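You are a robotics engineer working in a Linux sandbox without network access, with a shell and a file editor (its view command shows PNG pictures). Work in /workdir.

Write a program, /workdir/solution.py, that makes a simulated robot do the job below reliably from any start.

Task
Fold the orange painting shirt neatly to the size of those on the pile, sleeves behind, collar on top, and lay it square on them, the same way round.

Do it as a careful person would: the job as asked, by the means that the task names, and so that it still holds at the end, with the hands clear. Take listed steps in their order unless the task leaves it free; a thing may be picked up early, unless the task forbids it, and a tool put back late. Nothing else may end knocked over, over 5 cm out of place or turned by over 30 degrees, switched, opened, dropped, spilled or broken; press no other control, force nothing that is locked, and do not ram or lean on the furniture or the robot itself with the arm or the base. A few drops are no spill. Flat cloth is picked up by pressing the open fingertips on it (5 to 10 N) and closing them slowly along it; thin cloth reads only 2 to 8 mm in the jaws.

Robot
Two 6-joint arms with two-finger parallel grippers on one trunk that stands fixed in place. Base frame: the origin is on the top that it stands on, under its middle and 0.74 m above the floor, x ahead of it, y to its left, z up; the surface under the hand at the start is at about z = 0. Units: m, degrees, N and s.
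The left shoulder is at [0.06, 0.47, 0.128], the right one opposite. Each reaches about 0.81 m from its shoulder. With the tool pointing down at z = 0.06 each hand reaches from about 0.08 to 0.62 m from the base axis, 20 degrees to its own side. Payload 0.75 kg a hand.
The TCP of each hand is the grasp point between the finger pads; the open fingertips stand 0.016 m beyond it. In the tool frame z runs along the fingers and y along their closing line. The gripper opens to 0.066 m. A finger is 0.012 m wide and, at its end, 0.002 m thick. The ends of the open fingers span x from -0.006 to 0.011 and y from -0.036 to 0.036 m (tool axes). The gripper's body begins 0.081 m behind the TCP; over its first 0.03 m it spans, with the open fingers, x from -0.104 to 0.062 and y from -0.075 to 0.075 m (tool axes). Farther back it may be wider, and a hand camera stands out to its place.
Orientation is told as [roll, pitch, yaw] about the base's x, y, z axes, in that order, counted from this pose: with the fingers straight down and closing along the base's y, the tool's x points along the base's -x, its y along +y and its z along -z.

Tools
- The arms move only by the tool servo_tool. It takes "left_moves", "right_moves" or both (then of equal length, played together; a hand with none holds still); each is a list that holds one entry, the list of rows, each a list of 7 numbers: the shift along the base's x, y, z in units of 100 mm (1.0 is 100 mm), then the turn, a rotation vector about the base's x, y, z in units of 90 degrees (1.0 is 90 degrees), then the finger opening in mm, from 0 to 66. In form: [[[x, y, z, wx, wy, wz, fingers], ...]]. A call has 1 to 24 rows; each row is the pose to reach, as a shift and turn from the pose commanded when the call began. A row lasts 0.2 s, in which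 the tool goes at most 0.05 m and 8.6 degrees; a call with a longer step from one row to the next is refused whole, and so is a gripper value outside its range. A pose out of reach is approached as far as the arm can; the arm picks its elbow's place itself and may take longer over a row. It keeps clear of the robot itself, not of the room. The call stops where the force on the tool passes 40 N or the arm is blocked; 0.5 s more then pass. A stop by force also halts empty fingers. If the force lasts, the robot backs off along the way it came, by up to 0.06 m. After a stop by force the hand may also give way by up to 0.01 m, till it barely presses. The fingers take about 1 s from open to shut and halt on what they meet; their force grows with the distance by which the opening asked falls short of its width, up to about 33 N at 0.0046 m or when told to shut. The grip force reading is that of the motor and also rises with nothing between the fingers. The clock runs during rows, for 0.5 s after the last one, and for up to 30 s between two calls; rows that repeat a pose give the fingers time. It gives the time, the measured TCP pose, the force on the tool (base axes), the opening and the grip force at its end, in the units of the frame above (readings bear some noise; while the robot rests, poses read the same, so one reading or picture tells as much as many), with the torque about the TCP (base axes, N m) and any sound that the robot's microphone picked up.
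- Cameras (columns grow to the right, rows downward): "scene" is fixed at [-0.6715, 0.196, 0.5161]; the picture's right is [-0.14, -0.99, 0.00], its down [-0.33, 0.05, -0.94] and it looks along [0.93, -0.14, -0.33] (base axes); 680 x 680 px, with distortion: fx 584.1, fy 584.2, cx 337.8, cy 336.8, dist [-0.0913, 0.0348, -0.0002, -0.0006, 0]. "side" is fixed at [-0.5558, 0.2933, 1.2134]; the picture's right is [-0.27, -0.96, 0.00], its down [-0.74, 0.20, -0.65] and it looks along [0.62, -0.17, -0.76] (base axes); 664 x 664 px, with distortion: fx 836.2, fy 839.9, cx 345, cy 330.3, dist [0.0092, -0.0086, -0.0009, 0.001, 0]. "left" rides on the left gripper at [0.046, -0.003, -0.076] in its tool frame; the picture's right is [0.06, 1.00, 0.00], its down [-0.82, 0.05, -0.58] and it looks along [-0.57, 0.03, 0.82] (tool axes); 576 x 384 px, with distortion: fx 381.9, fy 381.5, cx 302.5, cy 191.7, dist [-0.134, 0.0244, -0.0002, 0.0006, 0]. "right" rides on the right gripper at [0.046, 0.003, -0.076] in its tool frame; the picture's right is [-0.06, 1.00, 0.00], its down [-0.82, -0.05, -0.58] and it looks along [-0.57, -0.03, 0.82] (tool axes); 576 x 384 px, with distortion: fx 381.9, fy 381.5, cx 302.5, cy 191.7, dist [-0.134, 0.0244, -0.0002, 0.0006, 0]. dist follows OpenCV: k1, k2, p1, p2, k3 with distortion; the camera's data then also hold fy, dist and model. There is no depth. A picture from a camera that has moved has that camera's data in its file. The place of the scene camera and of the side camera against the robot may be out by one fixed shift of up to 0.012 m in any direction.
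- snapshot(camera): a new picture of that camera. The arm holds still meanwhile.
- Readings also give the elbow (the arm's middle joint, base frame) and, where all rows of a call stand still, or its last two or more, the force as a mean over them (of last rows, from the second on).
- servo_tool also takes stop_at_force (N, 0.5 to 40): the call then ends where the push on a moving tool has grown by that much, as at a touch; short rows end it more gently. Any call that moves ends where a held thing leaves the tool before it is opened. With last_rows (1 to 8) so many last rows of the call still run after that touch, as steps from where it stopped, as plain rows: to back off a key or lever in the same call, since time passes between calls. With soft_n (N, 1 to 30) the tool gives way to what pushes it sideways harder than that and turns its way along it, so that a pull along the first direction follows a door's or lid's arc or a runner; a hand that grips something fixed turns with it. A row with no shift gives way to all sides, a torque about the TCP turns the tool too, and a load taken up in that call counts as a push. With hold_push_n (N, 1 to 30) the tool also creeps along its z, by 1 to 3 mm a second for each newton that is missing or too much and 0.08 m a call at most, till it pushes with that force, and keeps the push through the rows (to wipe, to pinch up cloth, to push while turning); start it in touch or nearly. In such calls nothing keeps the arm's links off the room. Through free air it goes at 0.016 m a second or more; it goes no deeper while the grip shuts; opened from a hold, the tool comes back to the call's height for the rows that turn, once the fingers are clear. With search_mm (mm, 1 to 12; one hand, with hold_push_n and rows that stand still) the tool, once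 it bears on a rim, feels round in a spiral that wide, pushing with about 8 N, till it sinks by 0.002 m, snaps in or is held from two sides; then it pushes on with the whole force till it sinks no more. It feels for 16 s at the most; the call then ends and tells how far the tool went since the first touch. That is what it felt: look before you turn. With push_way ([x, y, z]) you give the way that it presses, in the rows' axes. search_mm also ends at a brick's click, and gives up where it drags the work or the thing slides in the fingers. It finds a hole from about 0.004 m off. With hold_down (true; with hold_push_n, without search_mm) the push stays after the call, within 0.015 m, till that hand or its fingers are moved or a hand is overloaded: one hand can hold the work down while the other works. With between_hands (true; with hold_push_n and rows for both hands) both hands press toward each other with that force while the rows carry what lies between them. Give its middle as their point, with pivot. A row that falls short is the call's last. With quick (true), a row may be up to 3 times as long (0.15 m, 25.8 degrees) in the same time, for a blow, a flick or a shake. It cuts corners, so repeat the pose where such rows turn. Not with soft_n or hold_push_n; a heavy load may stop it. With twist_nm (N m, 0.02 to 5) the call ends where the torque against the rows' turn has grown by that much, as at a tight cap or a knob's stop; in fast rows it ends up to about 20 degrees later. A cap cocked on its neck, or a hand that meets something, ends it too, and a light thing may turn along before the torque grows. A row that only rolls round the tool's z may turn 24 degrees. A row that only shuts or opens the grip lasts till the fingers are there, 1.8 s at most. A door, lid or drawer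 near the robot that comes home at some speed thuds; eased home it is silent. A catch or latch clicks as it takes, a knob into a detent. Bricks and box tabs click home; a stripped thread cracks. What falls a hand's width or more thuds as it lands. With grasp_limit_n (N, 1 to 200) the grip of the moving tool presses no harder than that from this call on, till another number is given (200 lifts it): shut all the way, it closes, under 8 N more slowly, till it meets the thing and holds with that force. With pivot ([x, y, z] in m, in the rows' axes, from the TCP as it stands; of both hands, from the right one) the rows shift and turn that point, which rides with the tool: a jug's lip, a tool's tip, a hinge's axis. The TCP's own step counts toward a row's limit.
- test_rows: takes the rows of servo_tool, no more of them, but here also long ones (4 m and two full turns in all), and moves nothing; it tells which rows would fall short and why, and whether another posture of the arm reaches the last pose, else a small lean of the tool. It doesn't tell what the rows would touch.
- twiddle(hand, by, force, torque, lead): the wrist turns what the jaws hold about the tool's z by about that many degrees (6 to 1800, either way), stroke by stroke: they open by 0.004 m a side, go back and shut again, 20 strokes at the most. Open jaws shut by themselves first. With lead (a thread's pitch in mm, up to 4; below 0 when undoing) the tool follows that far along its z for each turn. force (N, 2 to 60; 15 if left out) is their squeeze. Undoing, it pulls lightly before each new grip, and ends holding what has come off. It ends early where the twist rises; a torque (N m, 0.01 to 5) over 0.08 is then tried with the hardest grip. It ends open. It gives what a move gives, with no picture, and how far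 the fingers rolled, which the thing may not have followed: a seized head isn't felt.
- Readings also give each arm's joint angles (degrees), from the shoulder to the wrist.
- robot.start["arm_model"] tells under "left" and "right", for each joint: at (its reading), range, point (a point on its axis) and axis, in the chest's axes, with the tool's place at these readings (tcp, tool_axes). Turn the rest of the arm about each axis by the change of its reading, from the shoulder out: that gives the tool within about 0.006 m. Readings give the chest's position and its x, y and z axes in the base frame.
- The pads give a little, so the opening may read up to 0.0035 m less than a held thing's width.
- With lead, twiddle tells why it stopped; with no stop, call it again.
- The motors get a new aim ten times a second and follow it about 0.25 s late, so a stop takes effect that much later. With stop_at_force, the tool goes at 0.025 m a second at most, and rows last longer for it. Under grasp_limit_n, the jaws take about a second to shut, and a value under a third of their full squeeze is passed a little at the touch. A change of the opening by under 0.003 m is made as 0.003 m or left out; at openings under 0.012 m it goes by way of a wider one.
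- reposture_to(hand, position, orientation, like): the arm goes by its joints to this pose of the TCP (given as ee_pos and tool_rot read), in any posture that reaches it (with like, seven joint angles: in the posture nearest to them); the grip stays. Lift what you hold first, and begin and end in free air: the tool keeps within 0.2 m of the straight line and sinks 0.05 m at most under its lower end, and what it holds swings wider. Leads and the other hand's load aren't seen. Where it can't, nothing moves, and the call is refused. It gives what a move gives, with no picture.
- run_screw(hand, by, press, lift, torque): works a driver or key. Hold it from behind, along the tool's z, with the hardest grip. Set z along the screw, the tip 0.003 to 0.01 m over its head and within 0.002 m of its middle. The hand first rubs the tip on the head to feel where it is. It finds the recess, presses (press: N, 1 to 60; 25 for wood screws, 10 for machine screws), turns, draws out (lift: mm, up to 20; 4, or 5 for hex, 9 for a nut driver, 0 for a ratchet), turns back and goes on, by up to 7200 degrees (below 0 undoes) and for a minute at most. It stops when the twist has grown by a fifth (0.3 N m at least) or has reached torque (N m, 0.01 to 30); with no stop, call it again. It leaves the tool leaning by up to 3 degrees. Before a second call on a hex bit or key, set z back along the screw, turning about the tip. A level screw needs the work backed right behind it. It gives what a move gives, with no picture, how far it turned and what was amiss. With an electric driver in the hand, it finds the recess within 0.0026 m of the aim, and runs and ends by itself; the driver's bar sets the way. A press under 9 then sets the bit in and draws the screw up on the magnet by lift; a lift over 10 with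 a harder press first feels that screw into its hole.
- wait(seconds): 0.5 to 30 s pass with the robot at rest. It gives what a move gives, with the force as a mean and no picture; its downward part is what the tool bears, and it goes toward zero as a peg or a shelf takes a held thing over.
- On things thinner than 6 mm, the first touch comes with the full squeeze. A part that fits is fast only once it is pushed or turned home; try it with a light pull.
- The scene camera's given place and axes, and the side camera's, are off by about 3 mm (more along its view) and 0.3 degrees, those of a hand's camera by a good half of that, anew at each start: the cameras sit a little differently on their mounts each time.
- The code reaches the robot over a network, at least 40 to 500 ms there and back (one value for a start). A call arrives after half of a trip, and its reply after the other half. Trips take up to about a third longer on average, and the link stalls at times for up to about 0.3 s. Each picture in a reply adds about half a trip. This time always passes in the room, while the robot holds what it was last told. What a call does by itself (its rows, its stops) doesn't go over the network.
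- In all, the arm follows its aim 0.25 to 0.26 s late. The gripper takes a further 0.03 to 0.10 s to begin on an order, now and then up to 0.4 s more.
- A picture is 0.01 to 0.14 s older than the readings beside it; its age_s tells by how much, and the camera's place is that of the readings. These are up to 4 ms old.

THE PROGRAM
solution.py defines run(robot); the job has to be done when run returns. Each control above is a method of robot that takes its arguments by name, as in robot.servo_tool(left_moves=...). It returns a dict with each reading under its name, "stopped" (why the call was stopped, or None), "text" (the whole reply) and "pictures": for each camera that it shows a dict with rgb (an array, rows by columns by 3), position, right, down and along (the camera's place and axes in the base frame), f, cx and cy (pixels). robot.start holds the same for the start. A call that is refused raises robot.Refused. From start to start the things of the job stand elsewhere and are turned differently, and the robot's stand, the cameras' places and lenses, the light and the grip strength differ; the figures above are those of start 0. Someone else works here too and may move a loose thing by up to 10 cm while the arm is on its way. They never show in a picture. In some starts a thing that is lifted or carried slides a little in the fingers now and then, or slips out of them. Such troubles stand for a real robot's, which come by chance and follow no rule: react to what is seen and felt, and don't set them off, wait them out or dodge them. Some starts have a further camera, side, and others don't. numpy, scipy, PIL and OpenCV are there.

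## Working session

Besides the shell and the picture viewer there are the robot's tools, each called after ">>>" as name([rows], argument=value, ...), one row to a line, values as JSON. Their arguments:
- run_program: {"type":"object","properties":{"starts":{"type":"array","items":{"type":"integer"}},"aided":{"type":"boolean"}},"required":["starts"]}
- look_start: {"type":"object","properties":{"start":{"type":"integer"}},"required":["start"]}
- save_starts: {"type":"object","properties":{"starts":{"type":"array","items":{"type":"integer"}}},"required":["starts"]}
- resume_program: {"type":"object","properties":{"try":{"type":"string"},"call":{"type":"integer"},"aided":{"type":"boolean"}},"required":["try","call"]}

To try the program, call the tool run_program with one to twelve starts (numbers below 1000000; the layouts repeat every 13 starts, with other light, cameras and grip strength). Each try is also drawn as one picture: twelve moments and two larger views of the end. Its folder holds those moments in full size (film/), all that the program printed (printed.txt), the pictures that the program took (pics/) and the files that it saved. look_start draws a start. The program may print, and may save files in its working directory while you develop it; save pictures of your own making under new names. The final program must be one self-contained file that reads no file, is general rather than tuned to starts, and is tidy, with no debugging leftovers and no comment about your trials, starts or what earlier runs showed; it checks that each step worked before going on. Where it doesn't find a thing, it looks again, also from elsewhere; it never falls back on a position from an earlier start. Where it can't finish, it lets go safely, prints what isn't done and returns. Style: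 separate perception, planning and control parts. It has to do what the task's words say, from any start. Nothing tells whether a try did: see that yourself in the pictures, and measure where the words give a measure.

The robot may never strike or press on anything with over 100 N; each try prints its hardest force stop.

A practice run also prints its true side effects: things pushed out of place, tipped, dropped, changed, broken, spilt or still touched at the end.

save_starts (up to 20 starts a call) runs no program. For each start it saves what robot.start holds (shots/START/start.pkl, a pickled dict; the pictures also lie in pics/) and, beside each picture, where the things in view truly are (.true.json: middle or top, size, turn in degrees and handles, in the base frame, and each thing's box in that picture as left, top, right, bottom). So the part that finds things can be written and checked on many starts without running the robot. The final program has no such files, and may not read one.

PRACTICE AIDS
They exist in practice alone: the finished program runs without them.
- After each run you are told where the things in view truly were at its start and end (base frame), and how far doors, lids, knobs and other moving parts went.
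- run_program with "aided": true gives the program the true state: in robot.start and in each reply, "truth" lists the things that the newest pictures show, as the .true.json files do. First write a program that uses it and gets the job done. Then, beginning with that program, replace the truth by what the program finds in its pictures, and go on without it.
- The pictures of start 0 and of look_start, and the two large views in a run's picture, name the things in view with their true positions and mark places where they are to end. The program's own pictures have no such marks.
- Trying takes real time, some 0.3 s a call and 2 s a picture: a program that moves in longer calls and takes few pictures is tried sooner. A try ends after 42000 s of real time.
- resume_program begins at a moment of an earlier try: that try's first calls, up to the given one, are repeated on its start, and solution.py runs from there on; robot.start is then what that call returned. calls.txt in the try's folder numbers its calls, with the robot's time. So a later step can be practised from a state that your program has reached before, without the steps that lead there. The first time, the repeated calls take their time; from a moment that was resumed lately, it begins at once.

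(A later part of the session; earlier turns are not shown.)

```bash
cd /workdir && cat src/30_control.py src/40_job.py
```

```text
# ======================================================================================
# Control: moving the arms, pinching and letting go
# ======================================================================================

OPEN = 66.0
JOINT_FRICTION = np.radians([0.1, 0.42, 0.42, 0.15, 0.15, 0.1])
# Sag of each joint by the lever of the elbow, of the wrist and of the tool (radians per metre).
JOINT_SAG = np.radians([[0, 0, 0], [1.22, 1.63, 1.5], [0, 1.55, 0.6], [0, 0, 2.4], [0, 0, 1.5], [0, 0, 0]])


def sag(hand, q):
    """How far the soft joints give under the arm's weight."""
    def heights(q):
        elbow, tcp, axes = arm_chain(hand, q)
        tool = TOOL_LENGTH * axes[..., 2, 2]
        return np.stack([elbow[..., 2], tcp[..., 2] - tool, tool], -1)

    levers = (heights(q[..., None, :] + 1e-4 * np.eye(6)) - heights(q)[..., None, :]) / 1e-4
    return -(JOINT_SAG * levers).sum(-1)


class Arms:
    """Both arms, driven by true joint angles: reading errors, sag and friction are made up for here."""

    def __init__(self, robot):
        self.robot = robot
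        self.reply = robot.start
        self.room = Room()
        self.errors = {hand: np.zeros(9) for hand in HANDS}
        self.opening = {hand: OPEN for hand in HANDS}
        self.posture, self.order, self.drift = {}, {}, {}
        for hand in HANDS:
            self.catch_up(hand)

    def read_joints(self, hand):
        axes = Rotation.from_euler("xyz", self.reply[f"{hand}_tool_rot"], degrees=True).as_matrix() @ TOOL_DOWN
        return joints_for(hand, np.array(self.reply[f"{hand}_ee_pos"]), axes)[0]

    def catch_up(self, hand):
        """Take the arm's aim from its readings, as at the start or after a call that was cut short."""
        q = self.read_joints(hand)
        self.posture[hand] = q + self.errors[hand][:6]
        self.order[hand] = tool_pose(hand, q - sag(hand, q))
        self.drift[hand] = np.zeros(6)

    def set_errors(self, errors):
        for hand in HANDS:
            self.posture[hand] = self.posture[hand] + (errors[hand] - self.errors[hand])[:6]
        self.errors = errors

    def tip(self, hand, measured=False):
        """The lower edge of the fingertips, as aimed at or as measured."""
        q = self.read_joints(hand) + self.errors[hand][:6] if measured else self.posture[hand]
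        tcp, axes = tool_pose(hand, q)
        return tcp - tcp_at(np.zeros(3), axes)

    def holds(self, hand):
        return self.opening[hand] == 0 and self.reply[f"{hand}_grip_width"] > 0.0007

    def view(self, camera):
        view = View(self.robot.snapshot(camera=camera)["pictures"][camera])
        if camera in HANDS:
            view.ride_on(camera, self.read_joints(camera))
            view.correct(self.errors[camera])
        return view

    def orders_for(self, hand, track):
        """The poses to ask for so that the arm truly follows the track."""
        aims, before = [], self.posture[hand]
        for q in track:
            self.drift[hand] = np.clip(self.drift[hand] + (q - before) / np.radians(0.6), -1, 1)
            aims.append(q + JOINT_FRICTION * self.drift[hand])
            before = q
        return tool_pose(hand, np.array(aims) - sag(hand, track) - self.errors[hand][:6])

    def play(self, tracks, openings=None, quick=False):
        """Follow tracks of joint angles, a row each; rows that are too long for one step are split."""
        count = len(next(iter(tracks.values())))
        tracks = {hand: np.vstack([self.posture[hand], track]) for hand, track in tracks.items()}
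        longest, widest = (0.135, np.radians(23.5)) if quick else (0.0425, np.radians(7.2))
        parts = np.ones(count)
        for hand, track in tracks.items():
            tcp, axes = tool_pose(hand, track)
            parts = np.max([parts, norm(np.diff(tcp, axis=0)) / longest,
                            norm(turn_between(axes[:-1], axes[1:])) / widest], 0)
        times = np.concatenate([i + np.arange(1, n + 1) / n for i, n in enumerate(np.ceil(parts).astype(int))])
        grips = {hand: np.broadcast_to((openings or {}).get(hand, self.opening[hand]), count) for hand in tracks}
        for chunk in np.array_split(times, np.ceil(len(times) / 24)):
            self.send({hand: np.stack([np.interp(chunk, np.arange(count + 1), joint) for joint in track.T], -1)
                       for hand, track in tracks.items()},
                      {hand: grips[hand][np.ceil(chunk - 1e-9).astype(int) - 1] for hand in tracks}, quick)

    def send(self, tracks, openings, quick):
        moves = {}
        for hand, track in tracks.items():
            tcp, axes = self.orders_for(hand, track)
            origin, origin_axes = self.order[hand]
            steps = norm(np.diff(np.vstack([origin, tcp]), axis=0))
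            turns = norm(turn_between(np.concatenate([[origin_axes], axes[:-1]]), axes))
            quick = bool(quick or steps.max() > 0.0498 or turns.max() > np.radians(8.5))
            moves[f"{hand}_moves"] = [np.column_stack(
                [10 * (tcp - origin), turn_between(origin_axes, axes) / (np.pi / 2), openings[hand]]).tolist()]
            self.posture[hand], self.order[hand] = track[-1], (tcp[-1], axes[-1])
            self.opening[hand] = float(openings[hand][-1])
        self.servo(list(tracks), **moves, **({"quick": True} if quick else {}))
        if any(self.opening[hand] == 0 and not self.holds(hand) for hand in tracks):
            raise Trouble("the cloth slipped out of the fingers")

    def servo(self, hands, **arguments):
        try:
            self.reply = self.robot.servo_tool(**arguments)
            astray = any(norm(self.tip(hand, True) - self.tip(hand)) > 0.035 for hand in hands)
            fault = self.reply["stopped"] or ((astray or "out of reach" in self.reply["text"]) and "it fell short")
        except self.robot.Refused as refusal:
            fault = str(refusal)
        if fault:
            for hand in hands:
                self.catch_up(hand)
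            raise Trouble(f"a move was cut short ({fault})")

    def go(self, postures, openings=None):
        """Move through free air."""
        fixed = [hand for hand in HANDS if self.opening[hand] == 0 and hand not in postures]
        rows = free_route(self.posture, {**self.posture, **postures}, self.room, fixed)
        moving = [hand for hand in HANDS if hand in postures or np.abs(rows[hand] - self.posture[hand]).max() > 1e-6]
        self.play({hand: np.vstack([rows[hand], rows[hand][-1]]) for hand in moving}, openings, quick=True)

    def take_up(self, postures, opening=OPEN):
        """Go to these postures with empty hands; an arm that has none is parked."""
        goal = {hand: np.r_[PARKED[:5], self.posture[hand][5]] for hand in HANDS}
        goal = {hand: q for hand, q in goal.items()
                if np.abs(q - self.posture[hand]).max() > 1e-3 or self.opening[hand] != OPEN}
        if goal or postures:
            self.go({**goal, **postures}, {hand: opening if hand in postures else OPEN for hand in HANDS})

    def anchor(self, hand):
        """Tell the robot the hand's order outright, since presses and stops shift it by amounts known only roughly."""
        tcp, axes = self.order[hand]
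        try:
            self.reply = self.robot.reposture_to(
                hand=hand, position=tcp.tolist(), like=self.reply[f"{hand}_joint angles"],
                orientation=Rotation.from_matrix(axes @ TOOL_DOWN).as_euler("xyz", degrees=True).tolist())
        except self.robot.Refused:
            self.catch_up(hand)

    def pinch(self, hands, push):
        """Press the open fingertips on the cloth with this force (N) and shut them."""
        heights = {hand: self.tip(hand, True)[2] for hand in hands}
        moves = {f"{hand}_moves": [[[0, 0, 0, 0, 0, 0, opening] for opening in [self.opening[hand]] * 8 + [0]]]
                 for hand in hands}
        self.opening.update(dict.fromkeys(hands, 0.0))
        self.servo(hands, **moves, hold_push_n=push, push_way=[0, 0, -1])
        for hand in hands:
            tcp, axes = self.order[hand]
            self.order[hand] = tcp + (self.tip(hand, True)[2] - heights[hand] - 0.001) * UP, axes

    def carry_out(self, move, push):
        """Pinch the cloth, carry it along the move's tracks, let go and draw back. False if a pinch missed."""
        def play(rows, openings):
            self.play({hand: track[rows] for hand, track in move.tracks.items()}, dict.fromkeys(move.tracks, openings))

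        self.take_up({hand: track[0] for hand, track in move.tracks.items()}, move.opening)
        for hand in move.tracks:
            self.anchor(hand)
        play(np.r_[1:move.pinch + 1], move.opening)
        self.pinch(list(move.tracks), push)
        if not all(self.holds(hand) for hand in move.tracks):
            play(np.r_[move.pinch:-1:-1], move.opening)
            return False
        rows = np.r_[move.pinch + 1:move.release + 1, move.release, move.release:move.count]
        play(rows, np.where(np.arange(len(rows)) <= move.release - move.pinch, 0, move.parting))
        return True

    def lead(self, hand, places):
        """Move one hand's fingertips on from where they are, through these places."""
        stroke = Stroke(hand, trace([waypoint(np.array([place]), 0, 0) for place in [self.tip(hand), *places]])[:, 0])
        tracks, _ = plan_strokes({hand: stroke}, self.room, self.posture)
        self.play({hand: tracks[hand][1:]})

    def open(self, hands, opening):
        self.play({hand: self.posture[hand][None] for hand in hands}, dict.fromkeys(hands, opening))

    def drop(self, hand):
        """Open a hand where it stands, whatever else has failed."""
        self.opening[hand] = OPEN
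        with contextlib.suppress(Trouble):
            self.servo([hand], **{f"{hand}_moves": [[[0, 0, 0, 0, 0, 0, OPEN]]]})


# ======================================================================================
# The job: look, act and check, step by step
# ======================================================================================

MOST_ATTEMPTS, MOST_MOVES = 15, 60


class Job:
    def __init__(self, robot):
        self.arms = Arms(robot)
        self.bench = None
        self.cameras = {hand: self.arms.view(hand) for hand in HANDS}
        self.lookouts = {hand: Lookouts(view, self.arms.room) for hand, view in self.cameras.items()}
        self.sight = self.expected = None
        self.moves = self.misses = 0
        self.stacked = False

    def ease(self):
        """By how much (m) the checks' own margins are given up as the work drags on."""
        return 0.004 * np.clip((self.moves - 12) / 24, 0, 1)

    def view_of(self, points, used, hands=HANDS):
        """A picture of as many of the points as one camera can see, from another posture than those used."""
        points = points.reshape(-1, 3)
        points = points[::len(points) // 300 + 1]
        offers = {hand: self.lookouts[hand].best(points, self.arms.posture[hand], used.get(hand, [])) for hand in hands}
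        hand = max(offers, key=lambda hand: offers[hand][0])
        used.setdefault(hand, []).append(offers[hand][1])
        self.arms.take_up({hand: offers[hand][1]})
        return self.arms.view(hand)

    def search_pile(self):
        used = {}
        for spot in ([0.22, 0.25], [0.22, 0.25], [0.1, 0.2], [0.35, 0.3], [0.3, 0.1], [0.35, 0.45]):
            for hand in HANDS:
                area = np.multiply(spot, [1, SIDE[hand]]) + lattice([-0.2, -0.17], [0.2, 0.17], 0.03)
                pile = find_pile([self.view_of(at_height(area, 0), used, [hand])], USUAL_PILE_HEIGHT)
                if pile:
                    return pile
        raise Trouble("the pile of folded shirts was not found")

    def calibrate(self):
        """Find the errors of the arms' readings on the pile's print; gives the views taken and the print's place."""
        for seed in range(4):
            flower = at_height(self.search_pile().frame.origin, USUAL_PILE_HEIGHT)
            postures = [calibration_postures(self.cameras[hand], flower, self.arms.room, seed) for hand in HANDS]
            views = []
            for pair in zip(*postures):
                self.arms.take_up(dict(zip(HANDS, pair)))
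                views += [self.arms.view(hand) for hand in HANDS]
            errors, flower, agreeing = fit_joint_errors(views, flower)
            if all(sum(view.hand == hand for view in agreeing) >= 6 - (seed > 0) for hand in HANDS):
                self.arms.set_errors(errors)
                return agreeing, flower
        raise Trouble("the views of the pile do not agree")

    def settle_in(self):
        """Get to know the arms, the pile and the table."""
        views, flower = self.calibrate()
        for x, hand in itertools.product((-0.1, 0.5), HANDS):
            area = np.array([x, 0.2 * SIDE[hand]]) + lattice([-0.18, -0.08], [0.18, 0.08], 0.02)
            views.append(self.view_of(at_height(area, 0), {}, [hand]))
        self.bench = Bench(find_pile(views, flower[2], flower[:2]) or self.search_pile(), find_table_ends(views))
        self.arms.room = Room(*self.bench.walls)
        self.expected = box([0.05, 0], [0.35, 0.35 * self.bench.side])

    def chest_on(self, corners, height, near):
        """The chest of the folded shirt that lies about there, or None; and the view that shows it."""
        used, depth = {}, depth_inside(polygon_mask(corners))
        for margin in (0.025, 0.08, 0.14):
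            view = self.view_of(at_height(MAP_XY[depth > -margin], height), used, [self.bench.stacker])
            chest = find_chest(view, height, near)
            if chest:
                break
        return chest, view

    def check_pile(self):
        """Look whether the pile has moved. False if its top is not to be seen."""
        pile = self.bench.pile
        chest, _ = self.chest_on(pile.corners(), pile.height, pile.frame.origin)
        pile.frame = chest or pile.frame
        return chest is not None

    def survey(self, height):
        """Take pictures until the whole silhouette of the shirt is known, or the whole table is seen."""
        self.sight, used = Sight(self.bench, height), {}
        wanted = (depth_inside(polygon_mask(hull(self.expected))) > -0.02) & self.sight.ground
        for _ in range(7):
            self.sight.add(self.view_of(at_height(MAP_XY[wanted if wanted.any() else self.sight.ground], height), used))
            wanted = self.sight.gaps()
            if wanted.sum() < 25:
                break
        if self.sight.cloth is not None:
            self.expected = self.sight.outline
        return self.sight

    def look(self, height=0.008):
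        if self.survey(height).share() < 0.15:
            raise Trouble("the shirt is not where it was left")
        return self.sight

    def act(self, move):
        """Carry out a move. False if a pinch missed, which leaves the cloth as it lay; the next one presses harder."""
        if move is None:
            raise Trouble("the shirt is out of reach")
        self.moves += 1
        done = self.arms.carry_out(move, min(7 + 3 * self.misses, 13))
        self.misses = 0 if done else self.misses + 1
        if done:
            self.expected = move.outcome
        return done

    def insist(self, plan):
        """Carry out what plan makes of the newest sight of the shirt, looking again after a missed pinch."""
        for _ in range(3):
            if self.act(plan(self.sight)):
                return
            self.look(self.sight.height)
        raise Trouble("the fingers got no hold on the cloth")

    def let_go(self):
        """Put down what the hands still hold on the free half of the table, and lift them clear."""
        arms, bench = self.arms, self.bench
        holding = [hand for hand in HANDS if arms.holds(hand)]
        for hand in sorted(HANDS, key=lambda hand: (hand in holding, bool(bench) and hand == bench.folder)):
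            tip = arms.tip(hand)
            try:
                if hand in holding and arms.opening[OTHER[hand]] > 0 and tip[2] > 0.05:
                    arms.go({OTHER[hand]: PARKED})
                    spot, top = np.array([0.25, bench.side * (0.28 if hand == bench.folder else 0.15)]), max(tip[2], 0.3)
                    arms.lead(hand, [at_height(spot * [1, 0.2], top), at_height(spot, 0.05)])
                arms.open([hand], max(arms.opening[hand], 30))
                if arms.tip(hand)[2] < 0.12:
                    arms.lead(hand, [at_height(arms.tip(hand), 0.13)])
            except Trouble:
                arms.drop(hand)

    def spread(self):
        """Work the shirt open until it lies flat on its front; gives how it lies."""
        unfolding = Unfolding(self.bench, self.arms.room)
        while self.moves < MOST_MOVES:
            covered = self.stacked or not self.check_pile()
            sight, self.stacked = self.survey(0.004), False
            if covered and sight.share() < 0.1:
                self.stacked = not self.act(plan_clearing(self.bench, self.arms.room)) and self.misses < 3
                continue
            if sight.cloth is None:
                raise Trouble("the shirt was not found")
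            lie = fit_flat(sight)
            if is_flat(sight, lie, self.ease()) and not sight.shows_print():
                return lie
            stage, move = unfolding.choose(sight, lie)
            if self.act(move):
                unfolding.note(stage, move)
        raise Trouble("the shirt would not lie flat")

    def fold_sides(self, lie):
        """Fold both sides with their sleeves onto the back; gives the heading of the strip that this makes."""
        bench = self.bench
        for sign in np.sign(lie.frame.ahead[1]) * np.array([-1, 1]):
            fold = side_fold(lie, sign, bench.pile.width)
            self.insist(lambda sight: plan_side_fold(bench, self.arms.room, sight, lie, sign, fold))
            lie = Lie(lie.frame, lie.folds + [fold], lie.strain).refined(self.look()).refined(self.sight)
            if not is_flat(self.sight, lie, 0.004 + self.ease()):
                raise Trouble("a side did not stay folded in")
        strip = Oblong(self.sight, lie.frame.angle)
        if abs(strip.width - bench.pile.width - 0.002) > 0.018 + self.ease() or strip.bulge > 0.02:
            raise Trouble("the sides are not folded to the pile's width")
        return strip.frame.angle

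    def fold_in_half(self, angle):
        bench, room = self.bench, self.arms.room
        self.check_pile()
        self.insist(lambda sight: plan_towing(bench, room, Oblong(sight, angle)))
        strip = Oblong(self.look(), angle)
        if abs(strip.width - bench.pile.width) > 0.03 or abs(wrap(strip.frame.angle - angle)) > 0.25:
            raise Trouble("the sides came open")
        self.insist(lambda sight: plan_half_fold(bench, room, Oblong(sight, angle)))

    def inspect(self):
        """The folded shirt on the table, if it is neat."""
        self.check_pile()
        rim = hull(self.look(PACKET_HEIGHT / 2).outline)
        chest, _ = self.chest_on(rim, PACKET_HEIGHT, rim[np.argmax(self.bench.pile.distance(rim))])
        packet = chest and Packet(self.sight, chest)
        if not (packet and packet.is_like(self.bench.pile, self.ease())):
            raise Trouble("the shirt is not folded like the others")
        return packet

    def stack(self):
        """Lay the folded shirt on the pile; if it comes to lie askew, take it down and lay it again."""
        bench, room, pile = self.bench, self.arms.room, self.bench.pile
        for _ in range(4):
            packet = self.inspect()
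            target = place_on_pile(pile, packet)
            self.stacked = True
            if self.act(plan_carrying(bench, room, packet, packet.frame, target)):
                chest, view = self.chest_on(pile.corners(), pile.height + PACKET_HEIGHT, pile.frame.origin)
                if chest is None:
                    raise Trouble("the shirt came open on the pile")
                lying = packet.frame_with(chest)
                gaps = pile.frame.to_local(lying.to_table(packet.corners())) - pile.frame.to_local(pile.corners())
                if max(np.abs(gaps).max(), overhang(view, pile)) < 0.023 + self.ease():
                    return
                if not self.act(plan_carrying(bench, room, packet, lying, packet.frame)):
                    break
            self.stacked = False
        raise Trouble("the shirt does not lie square on the pile")


def run(robot):
    job = Job(robot)
    for _ in range(MOST_ATTEMPTS):
        try:
            if job.bench is None:
                job.settle_in()
            job.fold_in_half(job.fold_sides(job.spread()))
            job.stack()
            fault = None
        except (Trouble, ValueError, IndexError) as trouble:
            fault = trouble
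            job.let_go()
        if fault is None or job.moves >= MOST_MOVES:
            break
    with contextlib.suppress(Trouble):
        job.arms.take_up({})
    print(f"Not done: the shirt is not folded and on the pile, as {fault}." if fault else "The shirt lies on the pile.")
```

```bash
cd /workdir && cat src/12_bench.py src/14_shirt.py
```

```text
# ======================================================================================
# Perception: the pile and the table
# ======================================================================================

USUAL_PILE_HEIGHT = 0.036
FLOWER_TO_COLLAR = 0.173
ROUND_CORNER = 0.013
TABLE_HALF_WIDTH = 0.55


def find_chest(view, height, near=None):
    """The frame of a folded shirt's top (from its flower toward its collar), or None."""
    flower = find_flower(view, height, near)
    if flower is None:
        return None
    angles = np.radians(np.arange(0, 360, 2.5))
    rings = at_height(flower + np.arange(0.028, 0.042, 0.001)[:, None, None] * heading(angles), height)
    if view.sample(rings, clear_of_fingers(view)).min() < 255:
        return None
    petal = np.angle(-(view.sample(rings)[..., 1] * np.exp(8j * angles)).sum()) / 8
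    frames = [Frame(flower, wrap(petal + i * np.pi / 4)) for i in range(8)]
    shoulders = lattice([0.075, -0.065], [0.14, 0.065], 0.005)
    shares = [is_orange(view.sample(at_height(frame.to_table(shoulders), height))).mean() for frame in frames]
    return frames[np.argmax(shares)] if max(shares) > 0.85 else None


def measure_top(view, chest, height):
    """How far a folded shirt reaches behind its flower and how wide it is; None unless it is seen whole."""
    local = lattice([-0.12, -0.15], [0.22, 0.15], CELL)
    points = at_height(chest.to_table(local), height)
    cloth = blobs(is_orange(view.sample(points)), 1)[0]
    clear = view.sample(points, clear_of_fingers(view)) == 255
    if not ndimage.binary_erosion(clear, iterations=2)[cloth].all():
        return None
    band = cloth[np.abs(local[:, 0, 0] - 0.1) < 0.03]
    width = 2 * CELL * min(np.median(half.sum(1)) for half in np.array_split(band, 2, axis=1))
    return ROUND_CORNER - np.percentile(local[cloth][:, 0], 0.3), width


class Pile:
    """The folded shirts. Their frame lies at the top one's flower and heads toward its collar."""

    def __init__(self, frame, height, tail, width):
        self.frame, self.height, self.tail, self.width = frame, height, tail, width
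        self.length = tail + FLOWER_TO_COLLAR

    def corners(self, margin=0.0):
        half = self.width / 2 + margin
        return self.frame.to_table(box([-self.tail - margin, -half], [FLOWER_TO_COLLAR + margin, half]))

    def distance(self, xy):
        middle = [(FLOWER_TO_COLLAR - self.tail) / 2, 0]
        excess = np.abs(self.frame.to_local(xy) - middle) - [self.length / 2, self.width / 2]
        return norm(np.maximum(excess, 0)) + np.minimum(excess.max(-1), 0)

    def shadow(self, view, height):
        """The cells of the plane at that height which the pile covers or hides from the camera."""
        corners, camera = self.corners(0.014), view.position
        cast = camera[:2] + (corners - camera[:2]) * (camera[2] - height) / (camera[2] - self.height)
        return polygon_mask(hull(np.vstack([corners, cast])))


def find_pile(views, height, near=None):
    """The pile, placed by the view that looks most steeply down on it, or None."""
    found = []
    for view in views:
        chest = find_chest(view, height, near)
        size = chest and measure_top(view, chest, height)
        if size and 0.02 < size[0] < 0.1 and 0.14 < size[1] < 0.25:
            found.append((unit(view.position - at_height(chest.origin, height))[2], chest, size))
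    if not found:
        return None
    _, chest, _ = max(found, key=lambda entry: entry[0])
    return Pile(chest, height, *np.percentile([size for _, _, size in found], 25, axis=0))


def find_table_ends(views):
    """The x of the table's back and front ends, each with whether a wall may stand there."""
    steps, counts, falls = (np.zeros(MAP_SHAPE[0]) for _ in range(3))
    points, rows = at_height(MAP_XY, 0), MAP_XY[:, 0, 0]
    for view in views:
        rgb = view.sample(points)
        usable = (view.sample(points, clear_of_fingers(view)) == 255) & ~is_orange(rgb)
        usable &= (unit(view.position - points)[..., 2] > 0.5) & (np.abs(MAP_XY[..., 1]) < 0.4)
        usable = morph(usable, cv2.MORPH_ERODE, 10)
        shade = cv2.blur(np.log(rgb.mean(-1) + 8), (9, 1))
        steps += (usable & (np.ptp([np.roll(shade, i, 0) for i in range(-3, 4)], axis=0) > 0.1)).sum(1)
        falls += (usable & (np.abs(np.roll(shade, 8, 0) - np.roll(shade, -8, 0)) > 0.5)).sum(1)
        counts += usable.sum(1)
    steps, falls = steps / (counts + 10), falls / (counts + 10)
    ends = []
    for outward in (np.nonzero(rows < -0.02)[0][::-1], np.nonzero(rows > 0.3)[0]):
        edge = outward[steps[outward] > 0.6]
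        if len(edge):
            edge = edge[np.abs(edge - edge[0]) <= 8]
            ends.append((rows[edge].mean(), falls[edge].mean() < 0.5))
        else:
            ends.append((rows[[outward[0], *outward[counts[outward] > 30]][-1]], True))
    return ends


class Bench:
    """The table with the pile. The folder is the hand on the free half, the stacker the one beside the pile."""

    def __init__(self, pile, ends):
        self.pile = pile
        (self.back, wall_behind), (self.front, wall_ahead) = ends
        self.walls = self.back - (0 if wall_behind else 0.2), self.front + (0 if wall_ahead else 0.25)
        self.folder = "left" if pile.corners().mean(0)[1] < 0 else "right"
        self.stacker = OTHER[self.folder]
        self.side = SIDE[self.folder]

    def on_table(self, xy):
        """How far points lie inside the table's rim."""
        x, y = np.moveaxis(xy, -1, 0)
        return np.minimum(np.minimum(x - self.back, self.front - x), TABLE_HALF_WIDTH - np.abs(y))

    def clearance(self, xy):
        """How far points are from what stands on the table or beside it."""
        return np.min([norm(xy) - MAST_FOOT, self.pile.distance(xy) - 0.012,
                       xy[..., 0] - self.walls[0], self.walls[1] - xy[..., 0],
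                       *[norm(xy - SHOULDER[hand][:2]) - ARM_FOOT for hand in HANDS]], 0)


# ======================================================================================
# Perception: the shirt
# ======================================================================================

# The flat pattern: along from the middle of the hem toward the collar, and across.
HEM_CORNER, ARMPIT, CUFF_LOW, CUFF_TOP, SHOULDER_SEAM, COLLAR_TIP, NAPE = np.array(
    [[0, 0.155], [0.256, 0.157], [0.244, 0.197], [0.33, 0.251], [0.395, 0.136], [0.44, 0.052], [0.427, 0]])
HALF_PATTERN = np.array([HEM_CORNER, ARMPIT, CUFF_LOW, CUFF_TOP, SHOULDER_SEAM, [0.428, 0.064], COLLAR_TIP,
                         [0.429, 0.035]])
PATTERN = np.vstack([HALF_PATTERN, NAPE, HALF_PATTERN[::-1] * [1, -1]])
PATTERN_RIM = around(PATTERN, 0.02)
PATTERN_DEPTH = depth_inside(polygon_mask(PATTERN)) - CELL / 2
# The rounded edge of a fold lies this far inside the line about which the cloth is mirrored.
FOLD_LOSS = 0.006
# Freshly folded, the shirt is about this high, and its domed chest this much shorter than a flat one.
PACKET_HEIGHT, DOMING = 0.036, 0.012


class Sight:
    """The shirt's silhouette on a level plane, each cell from the camera that sees it best."""

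    def __init__(self, bench, height):
        self.bench, self.height = bench, height
        self.views = []
        self.rgb = np.zeros(MAP_SHAPE + (3,), np.uint8)
        self.quality = np.zeros(MAP_SHAPE)
        self.ground = (bench.on_table(MAP_XY) > 0.004) & (bench.clearance(MAP_XY) > 0.004)
        self.cloth = self.depth = self.outline = self.petals = self.unknown = self.leeway = self.rim = None

    def add(self, view):
        points = at_height(MAP_XY, self.height)
        rgb = view.sample(points)
        robot = morph(~(is_orange(rgb) | is_blue(rgb)) & (rgb.max(-1) < 88), cv2.MORPH_OPEN, 3)
        clear = (view.sample(points, clear_of_fingers(view)) == 255) & ~morph(robot, cv2.MORPH_DILATE, 3)
        quality = (clear & ~self.bench.pile.shadow(view, self.height)) * unit(view.position - points)[..., 2]
        better = (quality > np.maximum(self.quality, 0.5)) & self.ground
        self.rgb[better], self.quality[better] = rgb[better], quality[better]
        self.views.append(view)
        self.trace_cloth()

    def trace_cloth(self):
        blue = is_blue(self.rgb)
        parts = blobs(morph(morph(is_orange(self.rgb) | blue, cv2.MORPH_CLOSE, 2), cv2.MORPH_OPEN, 1), 150)
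        parts = [part for part in parts if blue[part].mean() < 0.5]
        if parts:
            self.cloth = ndimage.binary_fill_holes(parts[0])
            self.depth, self.outline = depth_inside(self.cloth), outline(self.cloth)
            self.petals = morph(blue, cv2.MORPH_OPEN, 2) & polygon_mask(hull(self.outline))
            self.unknown = ((self.quality == 0) | (depth_inside(self.petals) > -0.042)) & ~self.cloth
            may_hide = self.depth > np.where(self.bench.on_table(MAP_XY) > 0.004, -0.025, -0.1)
            self.leeway = depth_inside(self.cloth | (self.unknown & may_hide))
            rim = self.outline[::3]
            known = read_map(depth_inside(self.unknown), rim) < -0.006
            self.rim = rim[known] if known.sum() > 10 else rim

    def gaps(self):
        """The cells that have still to be looked at."""
        wanted = (self.quality < 0.8) & self.ground & (self.bench.clearance(MAP_XY) > 0.02)
        if self.cloth is not None:
            wanted &= (self.depth > -0.012) & ((self.depth < 0.02) | (self.quality == 0))
        return morph(wanted, cv2.MORPH_OPEN, 2)

    def share(self):
        """The silhouette's area against that of the flat shirt."""
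        return 0.0 if self.cloth is None else self.cloth.sum() / (PATTERN_DEPTH > -CELL / 2).sum()

    def shows_print(self):
        return self.petals.sum() > 120

    def corners(self):
        """The points of the outline that stick out: their indices, and how sharp they are (0.5 if square)."""
        window = disc(14).astype(np.float32)
        filled = cv2.filter2D(self.cloth.astype(np.float32), -1, window / window.sum())
        sharpness = ndimage.gaussian_filter1d(1 - 2 * read_map(filled, self.outline), 1.5, mode="wrap")
        peaks = (sharpness == ndimage.maximum_filter1d(sharpness, 21, mode="wrap")) & (sharpness > 0.08)
        peaks[np.argmax(sharpness)] = True
        return np.nonzero(peaks)[0], sharpness[peaks]

    def ranked_corners(self, merit):
        """The corners, those first that are sharp and of high merit (a function of their places, in metres)."""
        indices, sharpness = self.corners()
        corners = self.outline[indices]
        return corners[np.argsort(-merit(corners) - 0.06 * sharpness)]

    def stitches(self):
        """For each point of the outline, how clearly (0 to 1) the dark line of a hem runs along it."""
        rim = ndimage.gaussian_filter1d(self.outline, 2, axis=0, mode="wrap")
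        inward = across(unit(ndimage.gaussian_filter1d(self.outline, 3, axis=0, order=1, mode="wrap")))
        points = rim[:, None] + np.linspace(0.006, 0.022, 17)[:, None] * inward[:, None]
        shade = ndimage.gaussian_filter1d(read_map(np.log(self.rgb[..., 0] + 5.0), points), 3, axis=0, mode="wrap")
        groove = np.minimum(shade[:, :-8], shade[:, 8:]) - shade[:, 4:-4]
        return np.clip((groove.max(1) - 0.02) / 0.05, 0, 1)

    def grip_at(self, corner):
        """Where to pinch a corner: a frame just inside it that heads out of the cloth."""
        middle = MAP_XY[self.cloth & (norm(MAP_XY - corner) < 0.03)].mean(0)
        return Frame(middle, bearing(corner - middle))

    def corner_near(self, expected, outward):
        """The point of the silhouette that stands for a corner expected there."""
        return self.outline[np.argmax((self.outline - expected) @ outward - 0.5 * norm(self.outline - expected))]


class Lie:
    """How the shirt lies: the pattern's frame, its stretch and shear, and the lines (frames that head out of
    the cloth) about which parts of it are folded over."""

    def __init__(self, frame, folds=(), strain=(0, 0, 0)):
        self.frame, self.folds, self.strain = frame, list(folds), np.asarray(strain, float)
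        self.warp = np.array([[1 + strain[0], 0], [strain[2], 1 + strain[1]]])

    def place(self, pattern_points):
        """Where points of the pattern would lie without the folds."""
        return self.frame.to_table(np.asarray(pattern_points) @ self.warp)

    def in_pattern(self, xy):
        return self.frame.to_local(xy) @ np.linalg.inv(self.warp)

    def flat_depth(self, xy):
        return read_map(PATTERN_DEPTH, self.in_pattern(xy))

    def depth(self, xy):
        """How far points lie inside the silhouette that the shirt has if it lies so."""
        depth = np.max([self.flat_depth(xy)] + [self.flat_depth(fold.mirror(xy)) for fold in self.folds], 0)
        for fold in self.folds:
            depth = np.minimum(depth, -fold.beyond(xy) - FOLD_LOSS)
        return depth

    def lack(self, sight, pattern_points=PATTERN_RIM):
        """How far points of the pattern fall outside the cloth that is seen."""
        xy = self.place(pattern_points)
        for fold in self.folds:
            beyond = fold.beyond(xy)
            xy = xy - (beyond + np.maximum(np.abs(beyond), FOLD_LOSS))[..., None] * fold.ahead
        return np.maximum(-read_map(sight.leeway, xy), 0)

    def misfit(self, sight, stride=1):
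        """The mean distance between the two silhouettes."""
        return sum(np.minimum(np.abs(misses), 0.03).mean(-1)
                   for misses in (self.depth(sight.rim[::2 * stride]), self.lack(sight, PATTERN_RIM[::stride])))

    def refined(self, sight):
        """The lie near this one that fits the silhouette best."""
        def varied(change):
            folds = [Frame(fold.to_table([shift, 0]), fold.angle + 4 * swing)
                     for fold, (shift, swing) in zip(self.folds, change[6:].reshape(-1, 2))]
            return Lie(Frame(self.frame.origin + change[:2], self.frame.angle + 4 * change[2]), folds, 4 * change[3:6])

        def residuals(change):
            lie = varied(change)
            misses = np.r_[lie.depth(sight.rim), lie.lack(sight)]
            return np.r_[misses / np.hypot(1, misses / 0.005) ** 0.7, [0.8, 0.8, 0.3] * lie.strain, 0.2 * change]

        start = np.r_[0, 0, 0, self.strain / 4, np.zeros(2 * len(self.folds))]
        return varied(least_squares(residuals, start, x_scale=0.01, max_nfev=30).x)


class Flank:
    """A guess at one side of the shirt: two corners of the outline as its hem corner and the top of its cuff.

    sign tells on which side of the pattern it lies; the doubt is small if the cloth between and beside the corners
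    is shaped and stitched as a side seam and a sleeve are.
    """

    def __init__(self, sight, stitches, hem, cuff, sign, hem_sharpness):
        def stray(anchor, pattern_anchor, *stations):
            line = np.concatenate([np.linspace(a, b, 8) for a, b in zip(stations, stations[1:])])
            points = Frame(anchor, angle + swings[:, None]).to_table((line - pattern_anchor) * [1, sign])
            return np.minimum(np.abs(read_map(sight.depth, points)), 0.03).mean(1)

        def stitched(index, first, last):
            return stitches.take(index + sign * np.arange(first, last), mode="wrap").mean()

        self.hem, self.cuff, self.sign = sight.outline[hem], sight.outline[cuff], sign
        chord, swings = (CUFF_TOP - HEM_CORNER) * [1, sign], np.radians(np.arange(-30, 31, 3))
        angle = bearing(self.cuff - self.hem) - bearing(chord)
        seam = stray(self.hem, HEM_CORNER, HEM_CORNER, ARMPIT - [0.04, 0]) + 0.01 * np.abs(swings)
        sleeve = (stray(self.cuff, CUFF_TOP, CUFF_TOP, CUFF_LOW, ARMPIT, ARMPIT - [0.04, 0])
                  + stray(self.cuff, CUFF_TOP, CUFF_TOP, SHOULDER_SEAM) + 0.02 * np.abs(swings))
        self.body = Frame(self.hem, angle + swings[np.argmin(seam)])
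        self.sleeve = Frame(self.cuff, angle + swings[np.argmin(sleeve)])
        self.doubt = (seam.min() + sleeve.min() + 0.15 * abs(norm(self.cuff - self.hem) - 0.335)
                      + 0.01 * (1 - stitched(cuff, 3, 33)) + 0.006 * stitched(cuff, -50, -5)
                      + 0.009 * stitched(hem, -90, -5) + 0.02 * max(0.4 - hem_sharpness, 0))


def find_flanks(sight):
    """All guesses at a side of the shirt, the likeliest first."""
    stitches, corners = sight.stitches(), list(zip(*sight.corners()))
    return sorted((Flank(sight, stitches, hem, cuff, sign, sharpness)
                   for (hem, sharpness), (cuff, _), sign in itertools.product(corners, corners, (1, -1))
                   if 0.24 < norm(sight.outline[hem] - sight.outline[cuff]) < 0.39), key=lambda flank: flank.doubt)


def fit_flat(sight):
    """The flat lie that explains the silhouette best."""
    angles = np.radians(np.arange(0, 360, 5))
    origins = Frame(MAP_XY[sight.cloth].mean(0), angles).to_table([-0.22, 0])
    misfits = Lie(Frame(origins[:, None], angles[:, None])).misfit(sight)
    return min((Lie(Frame(origins[i], angles[i])).refined(sight) for i in np.argsort(misfits)[:4]),
               key=lambda lie: lie.misfit(sight))


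def is_flat(sight, lie, ease=0.0):
    """Whether the shirt lies as the pattern does, but for its outermost corners; ease (m) widens the limits."""
    core = PATTERN_RIM[np.abs(PATTERN_RIM[:, 1]) < 0.11]
    return (lie.misfit(sight) < 0.0065 + ease and lie.lack(sight, core).max() < 0.013 + ease
            and lie.lack(sight).max() < 0.035 + 5 * ease and np.abs(lie.strain).max() < 0.07)


class Oblong:
    """The box round a silhouette with two straight sides. Its frame lies at its rear end and heads along its middle
    to the collar; the bulge tells how far anything sticks out at its sides or rear."""

    def __init__(self, sight, angle):
        self.sight, self.frame = sight, Frame(MAP_XY[sight.cloth].mean(0), angle)
        for _ in range(3):
            along = self.frame.beyond(sight.outline)
            stations = np.linspace(along.min() + 0.02, along.max() - 0.055, 41)
            right, left = self.limits(stations, 1)
            self.width = np.median(left - right)
            plain = np.argsort(np.abs(left - right - self.width))[:30]
            slope, offset = np.polyfit(stations[plain], (left + right)[plain] / 2, 1)
            self.frame = Frame(self.frame.to_table([0, offset]), self.frame.angle + np.arctan(slope))
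        lanes = np.linspace(0.02, 0.08, 31) * [[1], [-1]]
        rear = np.percentile(self.limits(lanes[:, -10:])[0], 30)
        self.frame = Frame(self.frame.to_table([rear, 0]), self.frame.angle)
        front = self.limits(lanes)[1]
        self.length = front.max(1).mean()
        local = self.frame.to_local(sight.outline)
        self.bulge = max(np.abs(local[:, 1]).max() - self.width / 2, -local[:, 0].min())

    def limits(self, offsets, axis=0):
        """Where the cloth begins and ends on lines that run along an axis of the frame, at these offsets from it."""
        steps = np.arange(-0.3, 0.5, 0.001)
        local = np.stack(np.broadcast_arrays(steps, np.asarray(offsets)[..., None]), -1)
        inside = read_map(self.sight.depth, self.frame.to_table(np.roll(local, axis, -1))) > 0
        return steps[inside.argmax(-1)], steps[::-1][inside[..., ::-1].argmax(-1)]

    def lanes(self, station, inset):
        """Two offsets from the middle that lie so far inside the cloth's sides at a station."""
        return np.array(self.limits(station, 1)) + [inset, -inset]

    def places(self, stations, lanes):
        return self.frame.to_table(np.stack(np.broadcast_arrays(stations, lanes), -1))

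    def corners(self):
        return box([0, -self.width / 2], [self.length, self.width / 2])


class Packet(Oblong):
    """The folded shirt. Its length is told by its chest, as the pile may hide the tips of its collar."""

    def __init__(self, sight, chest):
        super().__init__(sight, chest.angle)
        self.chest, self.collar = chest, chest.to_table([FLOWER_TO_COLLAR - DOMING, 0])
        self.length = self.frame.beyond(self.collar)

    def is_like(self, pile, ease):
        nape = self.collar - (COLLAR_TIP - NAPE)[0] * self.chest.ahead
        return (abs(self.length - pile.length - 0.004) < 0.015 + ease
                and abs(self.width - pile.width - 0.008) < 0.015 + ease and self.bulge < 0.012 + ease
                and abs(self.frame.to_local(nape)[1]) < 0.02 + ease and read_map(self.sight.leeway, nape) > -0.014)

    def frame_with(self, chest):
        """Where the packet lies if its chest is seen there."""
        return Frame(chest.to_table(self.chest.to_local(self.frame.origin)),
                     self.frame.angle + chest.angle - self.chest.angle)


def overhang(view, pile):
    """How far cloth reaches beyond the pile's edges."""
    cloth = morph(is_orange(view.sample(at_height(MAP_XY, pile.height + PACKET_HEIGHT / 2))), cv2.MORPH_OPEN, 1)
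    return pile.distance(outline(blobs(cloth, 1)[0])).max()
```

```bash
cd /workdir && cat dev/t_reach.py dev/tr.sh dev/build.sh dev/fakeall.sh dev/rs.sh dev/sum.sh; cat dev/x5.py
```

```text
from ld import *
import lib,json,time
lib.log=lambda *a: os.environ.get('V') and print('   ',*a)
exec(os.environ.get('X',''),lib.__dict__)
def bench_of(k):
    T=[t for f in glob.glob(f'/workdir/shots/{k}/pics/*.true.json')+glob.glob(f'/workdir/shots/{k+13}/pics/*.true.json') for t in json.load(open(f))['things']]
    p=max([t for t in T if 'folded' in t['name']],key=lambda t:t['centre'][2]); a=np.radians(p['yaw']+90)
    front={1:.582,7:.594,2:.452,5:.401,6:.457,11:.448,12:.399}.get(k%13,.644); wall=p['centre'][1]<0
    return Bench(Pile(Frame(np.array(p['centre'][:2])-.0645*heading(a),a),.036,.049,.176),[(front-.69,not wall),(front,wall)])
def painted(b,mask):
    s=Sight(b,.004); s.rgb[:]=200; s.rgb[mask]=(190,95,55); s.quality[:]=1; s.trace_cloth(); return s
def ob(b,poly,a): return Oblong(painted(b,polygon_mask(poly)),a)
def desc(m):
    out=f'cost {m.cost:.2f} n {m.count}'
    for i,(h,t) in enumerate(m.tracks.items()):
        p,A=tool_pose(h,t); out+=f' | {h[0]}'
        for r,w in ((m.pinch,m.waypoints[0]),(m.release,m.waypoints[-1])):
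            out+=f' r{norm((p[r]-SHOULDER[h])[:2]):.2f} tilt{np.degrees(np.arccos(-A[r,2,2])):.0f} tw{np.degrees(wrap(bearing(A[r,:2,1])-np.pi/2-w[i,3],np.pi)):.0f}'
    return out
if __name__=='__main__':
  for k in map(int,sys.argv[1:] or range(13)):
    b=bench_of(k); room=Room(*b.walls)
    m=plan_spreading(b,room,np.array([[.35,.2*b.side],[.33,-.12*b.side]])); o=m.outcome
    f=Frame((o[0]+o[-1])/2,bearing(o[8]-(o[0]+o[-1])/2)); print(' ',k,'lay',f.origin.round(2),np.degrees(f.angle).round())
    lie=Lie(f)
    for sign in (-b.side,b.side):
        fold=side_fold(lie,sign,.176)
        try: plan_side_fold(b,room,painted(b,lie.depth(MAP_XY)>0),lie,sign,fold)
        except Trouble as e: print('  side',e)
        lie=Lie(f,lie.folds+[fold])
    st=Oblong(painted(b,lie.depth(MAP_XY)>0),f.angle)
    try:
        m=plan_towing(b,room,st); tow=st.length-st.frame.beyond(m.outcome).max(); print(f'  tow {tow:.2f}',desc(m))
        top=Oblong(painted(b,(lie.depth(MAP_XY+tow*f.ahead)>0)&(b.pile.distance(MAP_XY)>.02)),f.angle)
        m=plan_half_fold(b,room,top); print(f'  fold h {m.waypoints[2][0,2]:.2f} gap {b.pile.distance(around(m.outcome,.01)).min():.3f}',desc(m))
        p=ob(b,m.outcome,f.angle+np.pi); T=place_on_pile(b.pile,p)
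        m=plan_carrying(b,room,p,p.frame,T); print('  carry',desc(m))
        m=plan_clearing(b,room); print('  clear',round(m.cost,2),end='')
        m=plan_carrying(b,room,p,T,p.frame); print('  back',desc(m))
    except Trouble as e: print('  ',e)
#!/bin/bash
cd /workdir/dev; export OMP_NUM_THREADS=1 OPENBLAS_NUM_THREADS=1; (./py t_reach.py 0 1 2 3 4 5 6 > /tmp/a.txt 2>&1 & ./py t_reach.py 7 8 9 10 11 12 > /tmp/b.txt 2>&1; wait); cat /tmp/a.txt /tmp/b.txt | sed 's/tilt/t/g; s/ tw-\?[0-3]\b//g; s/cost //; s/ n [0-9]*//; s/ 0\./ ./g; s/r0\././g' | tr -d '\n' | sed 's/\([0-9]* lay\)/\n\1/g'; echo
#!/bin/bash
cd /workdir
if [ $# = 0 ]; then cat src/*.py > solution.py; else cat src/*.py dev/hooks.py "$@" > solution.py; fi
cat src/*.py dev/hooks.py > dev/lib.py
python3 -m py_compile solution.py && echo built; date
#!/bin/bash
export OMP_NUM_THREADS=1 OPENBLAS_NUM_THREADS=1
cd /workdir; echo ${@:-0 1 2 3 4 5 6 7 8 9 10 11 12} | xargs -n1 -P2 python3 dev/fake.py 2>&1 | tail -40 | tr '\n' ';' | sed 's/; /\n /g'; echo
#!/bin/bash
cd /workdir; d=$(ls -d runs/* | tail -1); date; echo $d
grep "STRIP\|PACKET\|TOP\|PINCH\|expected\|^ \[\|MOVE\|LETGO" $d/log.txt | cut -c1-170
[ -z "$KEEP" ] && rm -f $(ls $d/m*pinch.jpg | head -2); b=$(basename $d); dev/py dev/seq.py $((10#${b%%_*})) 3 450 ${b##*start}
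#!/bin/bash
for d in /workdir/runs/$(printf %03d $1)_start*; do echo ${d##*start}: $(grep -h "^VAR\|^MOVE\|noplan\|LETGO\|TRANSFER\|held False" $d/log.txt | awk '{print $1=="MOVE"? substr($2,1,4) : ($1=="noplan"? "!" substr($2,1,4) : ($1=="VAR"? $2"="$3$4 : ($1=="held"? "MISS" : "["substr($0,index($0,":")+1,70)"]")))}' | tr '\n' ' ' | cut -c1-${2:-420}); done
LIMIT=1e9
RESUME={19:(9,127),16:(9,143),20:(9,132),22:(9,173),23:(9,195),14:(9,221)}
def top_of(job,name,ob=True):
    pile=job.bench.pile; h=pile.height+.025; c=pile.corners().mean(0)
    v=job.view_of(at_height(MAP_XY[polygon_mask(pile.corners(.03))],h),{},[job.bench.stacker]); closeup(v,c,pile.frame.angle,h,name)
    ch=find_chest(v,h,c); log('TOP',ch and (pile.frame.to_local(ch.origin),np.degrees(wrap(ch.angle-pile.frame.angle)),measure_top(v,ch,h)))
    if ob: oblique(job,c,h,name+'_ob')
def abreast(frame,lanes,stations,yaw=np.pi/2):
    return [waypoint(at_height(frame.to_table(np.column_stack([station+0*lanes,lanes])),height),frame.angle+yaw,firmness) for station,height,firmness in stations]
def plan_towing(bench,room,strip):
    lanes=(strip.width/2-.004-HEM_INSET)*np.array([1,-1]); hem,top=strip.ends(lanes)
    tows=np.arange(0,.3,.005)
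    reach=norm(strip.frame.to_table(np.column_stack([top,lanes])-tows[:,None,None]*[1,0])-SHOULDER[bench.stacker][:2]).min(1)
    tow=tows[np.argmin(np.maximum(reach,.6))]
    w=abreast(strip.frame,lanes,[(hem+BITE/2,0,3),(hem+.03,.08,1),(hem+.05-tow,.09,1),(hem+.02-tow,bench.pile.height+.026,3)])
    return cheapest(lambda hands: Move(room,hands,w,BITE+.004,strip.frame.to_table(box([0,-.1],[strip.length-tow,.1])),.022,-.02*strip.frame.ahead,.2),zip(itertools.permutations(HANDS)))
LEN=.23; FH,FS=.12,.045
def plan_collar_fold(bench,room,strip,top):
    """strip: as it lay before the tow; top: its visible part now"""
    lanes=(top.width/2-.024)*np.array([1,-1])
    edge=top.frame.to_table(np.column_stack([top.ends(lanes)[1],lanes])); behind=top.length-top.ends(lanes)[1]+HELD
    home=.02; crease=home+strip.length-LEN-.011; flap=LEN+.011-behind
    w=abreast(strip.frame,lanes,[(strip.frame.beyond(edge)+.03,.06,1),*[(crease+flap-FS,FH,1)]*2,(crease,FH+.01,1),(crease-flap/2,FH,1),(crease-flap+.025,.03,3)])
    w=[waypoint(at_height(edge-BITE/2*top.frame.ahead,0),top.frame.angle+np.pi/2,3)]+w
    return cheapest(lambda hands: Move(room,hands,w,BITE+.004,strip.frame.to_table(box([crease-LEN,-.1],[crease+.01,.1])),.022,-.03*strip.frame.ahead,.2),zip(itertools.permutations(HANDS)))
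BACK,SBITE,SIN,FLOOR=.065,.044,.012,.016
def plan_carrying(bench,room,packet):
    pile=bench.pile; signs=np.sign(bench.side*pile.frame.ahead[0])*np.array([1,-1]); lanes=signs*(packet.width/2-SIN)
    grips=packet.frame.to_table(np.column_stack([[packet.length-BACK]*2,lanes]))
    ends=pile.frame.to_table(np.column_stack([[FLOWER_TO_COLLAR+(packet.length-pile.length)/2-BACK]*2,lanes]))
    laying=laying_path(ends,[packet.length-BACK]*2,pile.frame.ahead,.015,pile.height+FLOOR)
    before,after=wrap(bearing(np.array([grips[0]-grips[1],ends[0]-ends[1]]))-bench.side*np.pi/2)
    w=lift_and_lay(at_height(grips,.004),packet.frame.angle,after-before,laying,.5,((0.05,0.4),(0.15,0.9),(0.45,1),(0.75,1)))
    return Move(room,[bench.folder,bench.stacker],w,SBITE,pile.corners(),.026,.02*signs[:,None]*across(pile.frame.ahead),.2)
def run(robot):
    job=resumed(robot,*RESUME[start_no()]); bench,room=job.bench,job.arms.room
    try:
        sight=job.look(.008); strip=Oblong(sight,bench.side*np.pi/2); log('STRIP',strip.frame.origin,np.degrees(strip.frame.angle),strip.length,strip.width)
        job.act(plan_towing(bench,room,strip)); cp=job.check_pile; job.check_pile=lambda:0
        sight=job.look(.008); top=Oblong(sight,strip.frame.angle); log('STRIP',top.frame.origin,np.degrees(top.frame.angle),top.length,top.width)
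        closeup(sight.views[0],top.frame.to_table([.08,0]),top.frame.angle,.015,'towed'); job.check_pile=cp
        job.act(plan_collar_fold(bench,room,strip,top))
        sight=job.look(.015); packet=Oblong(sight,strip.frame.angle+np.pi); closeup(sight.views[0],packet.frame.to_table([.115,0]),packet.frame.angle,.02,'packet')
        log('PACKET',strip.frame.to_local(packet.frame.to_table([[0,0],[packet.length,0]])),np.degrees(packet.frame.angle),packet.length,packet.width)
        job.act(plan_carrying(bench,room,packet))
        top_of(job,'piled')
    except Trouble: job.let_go()
```

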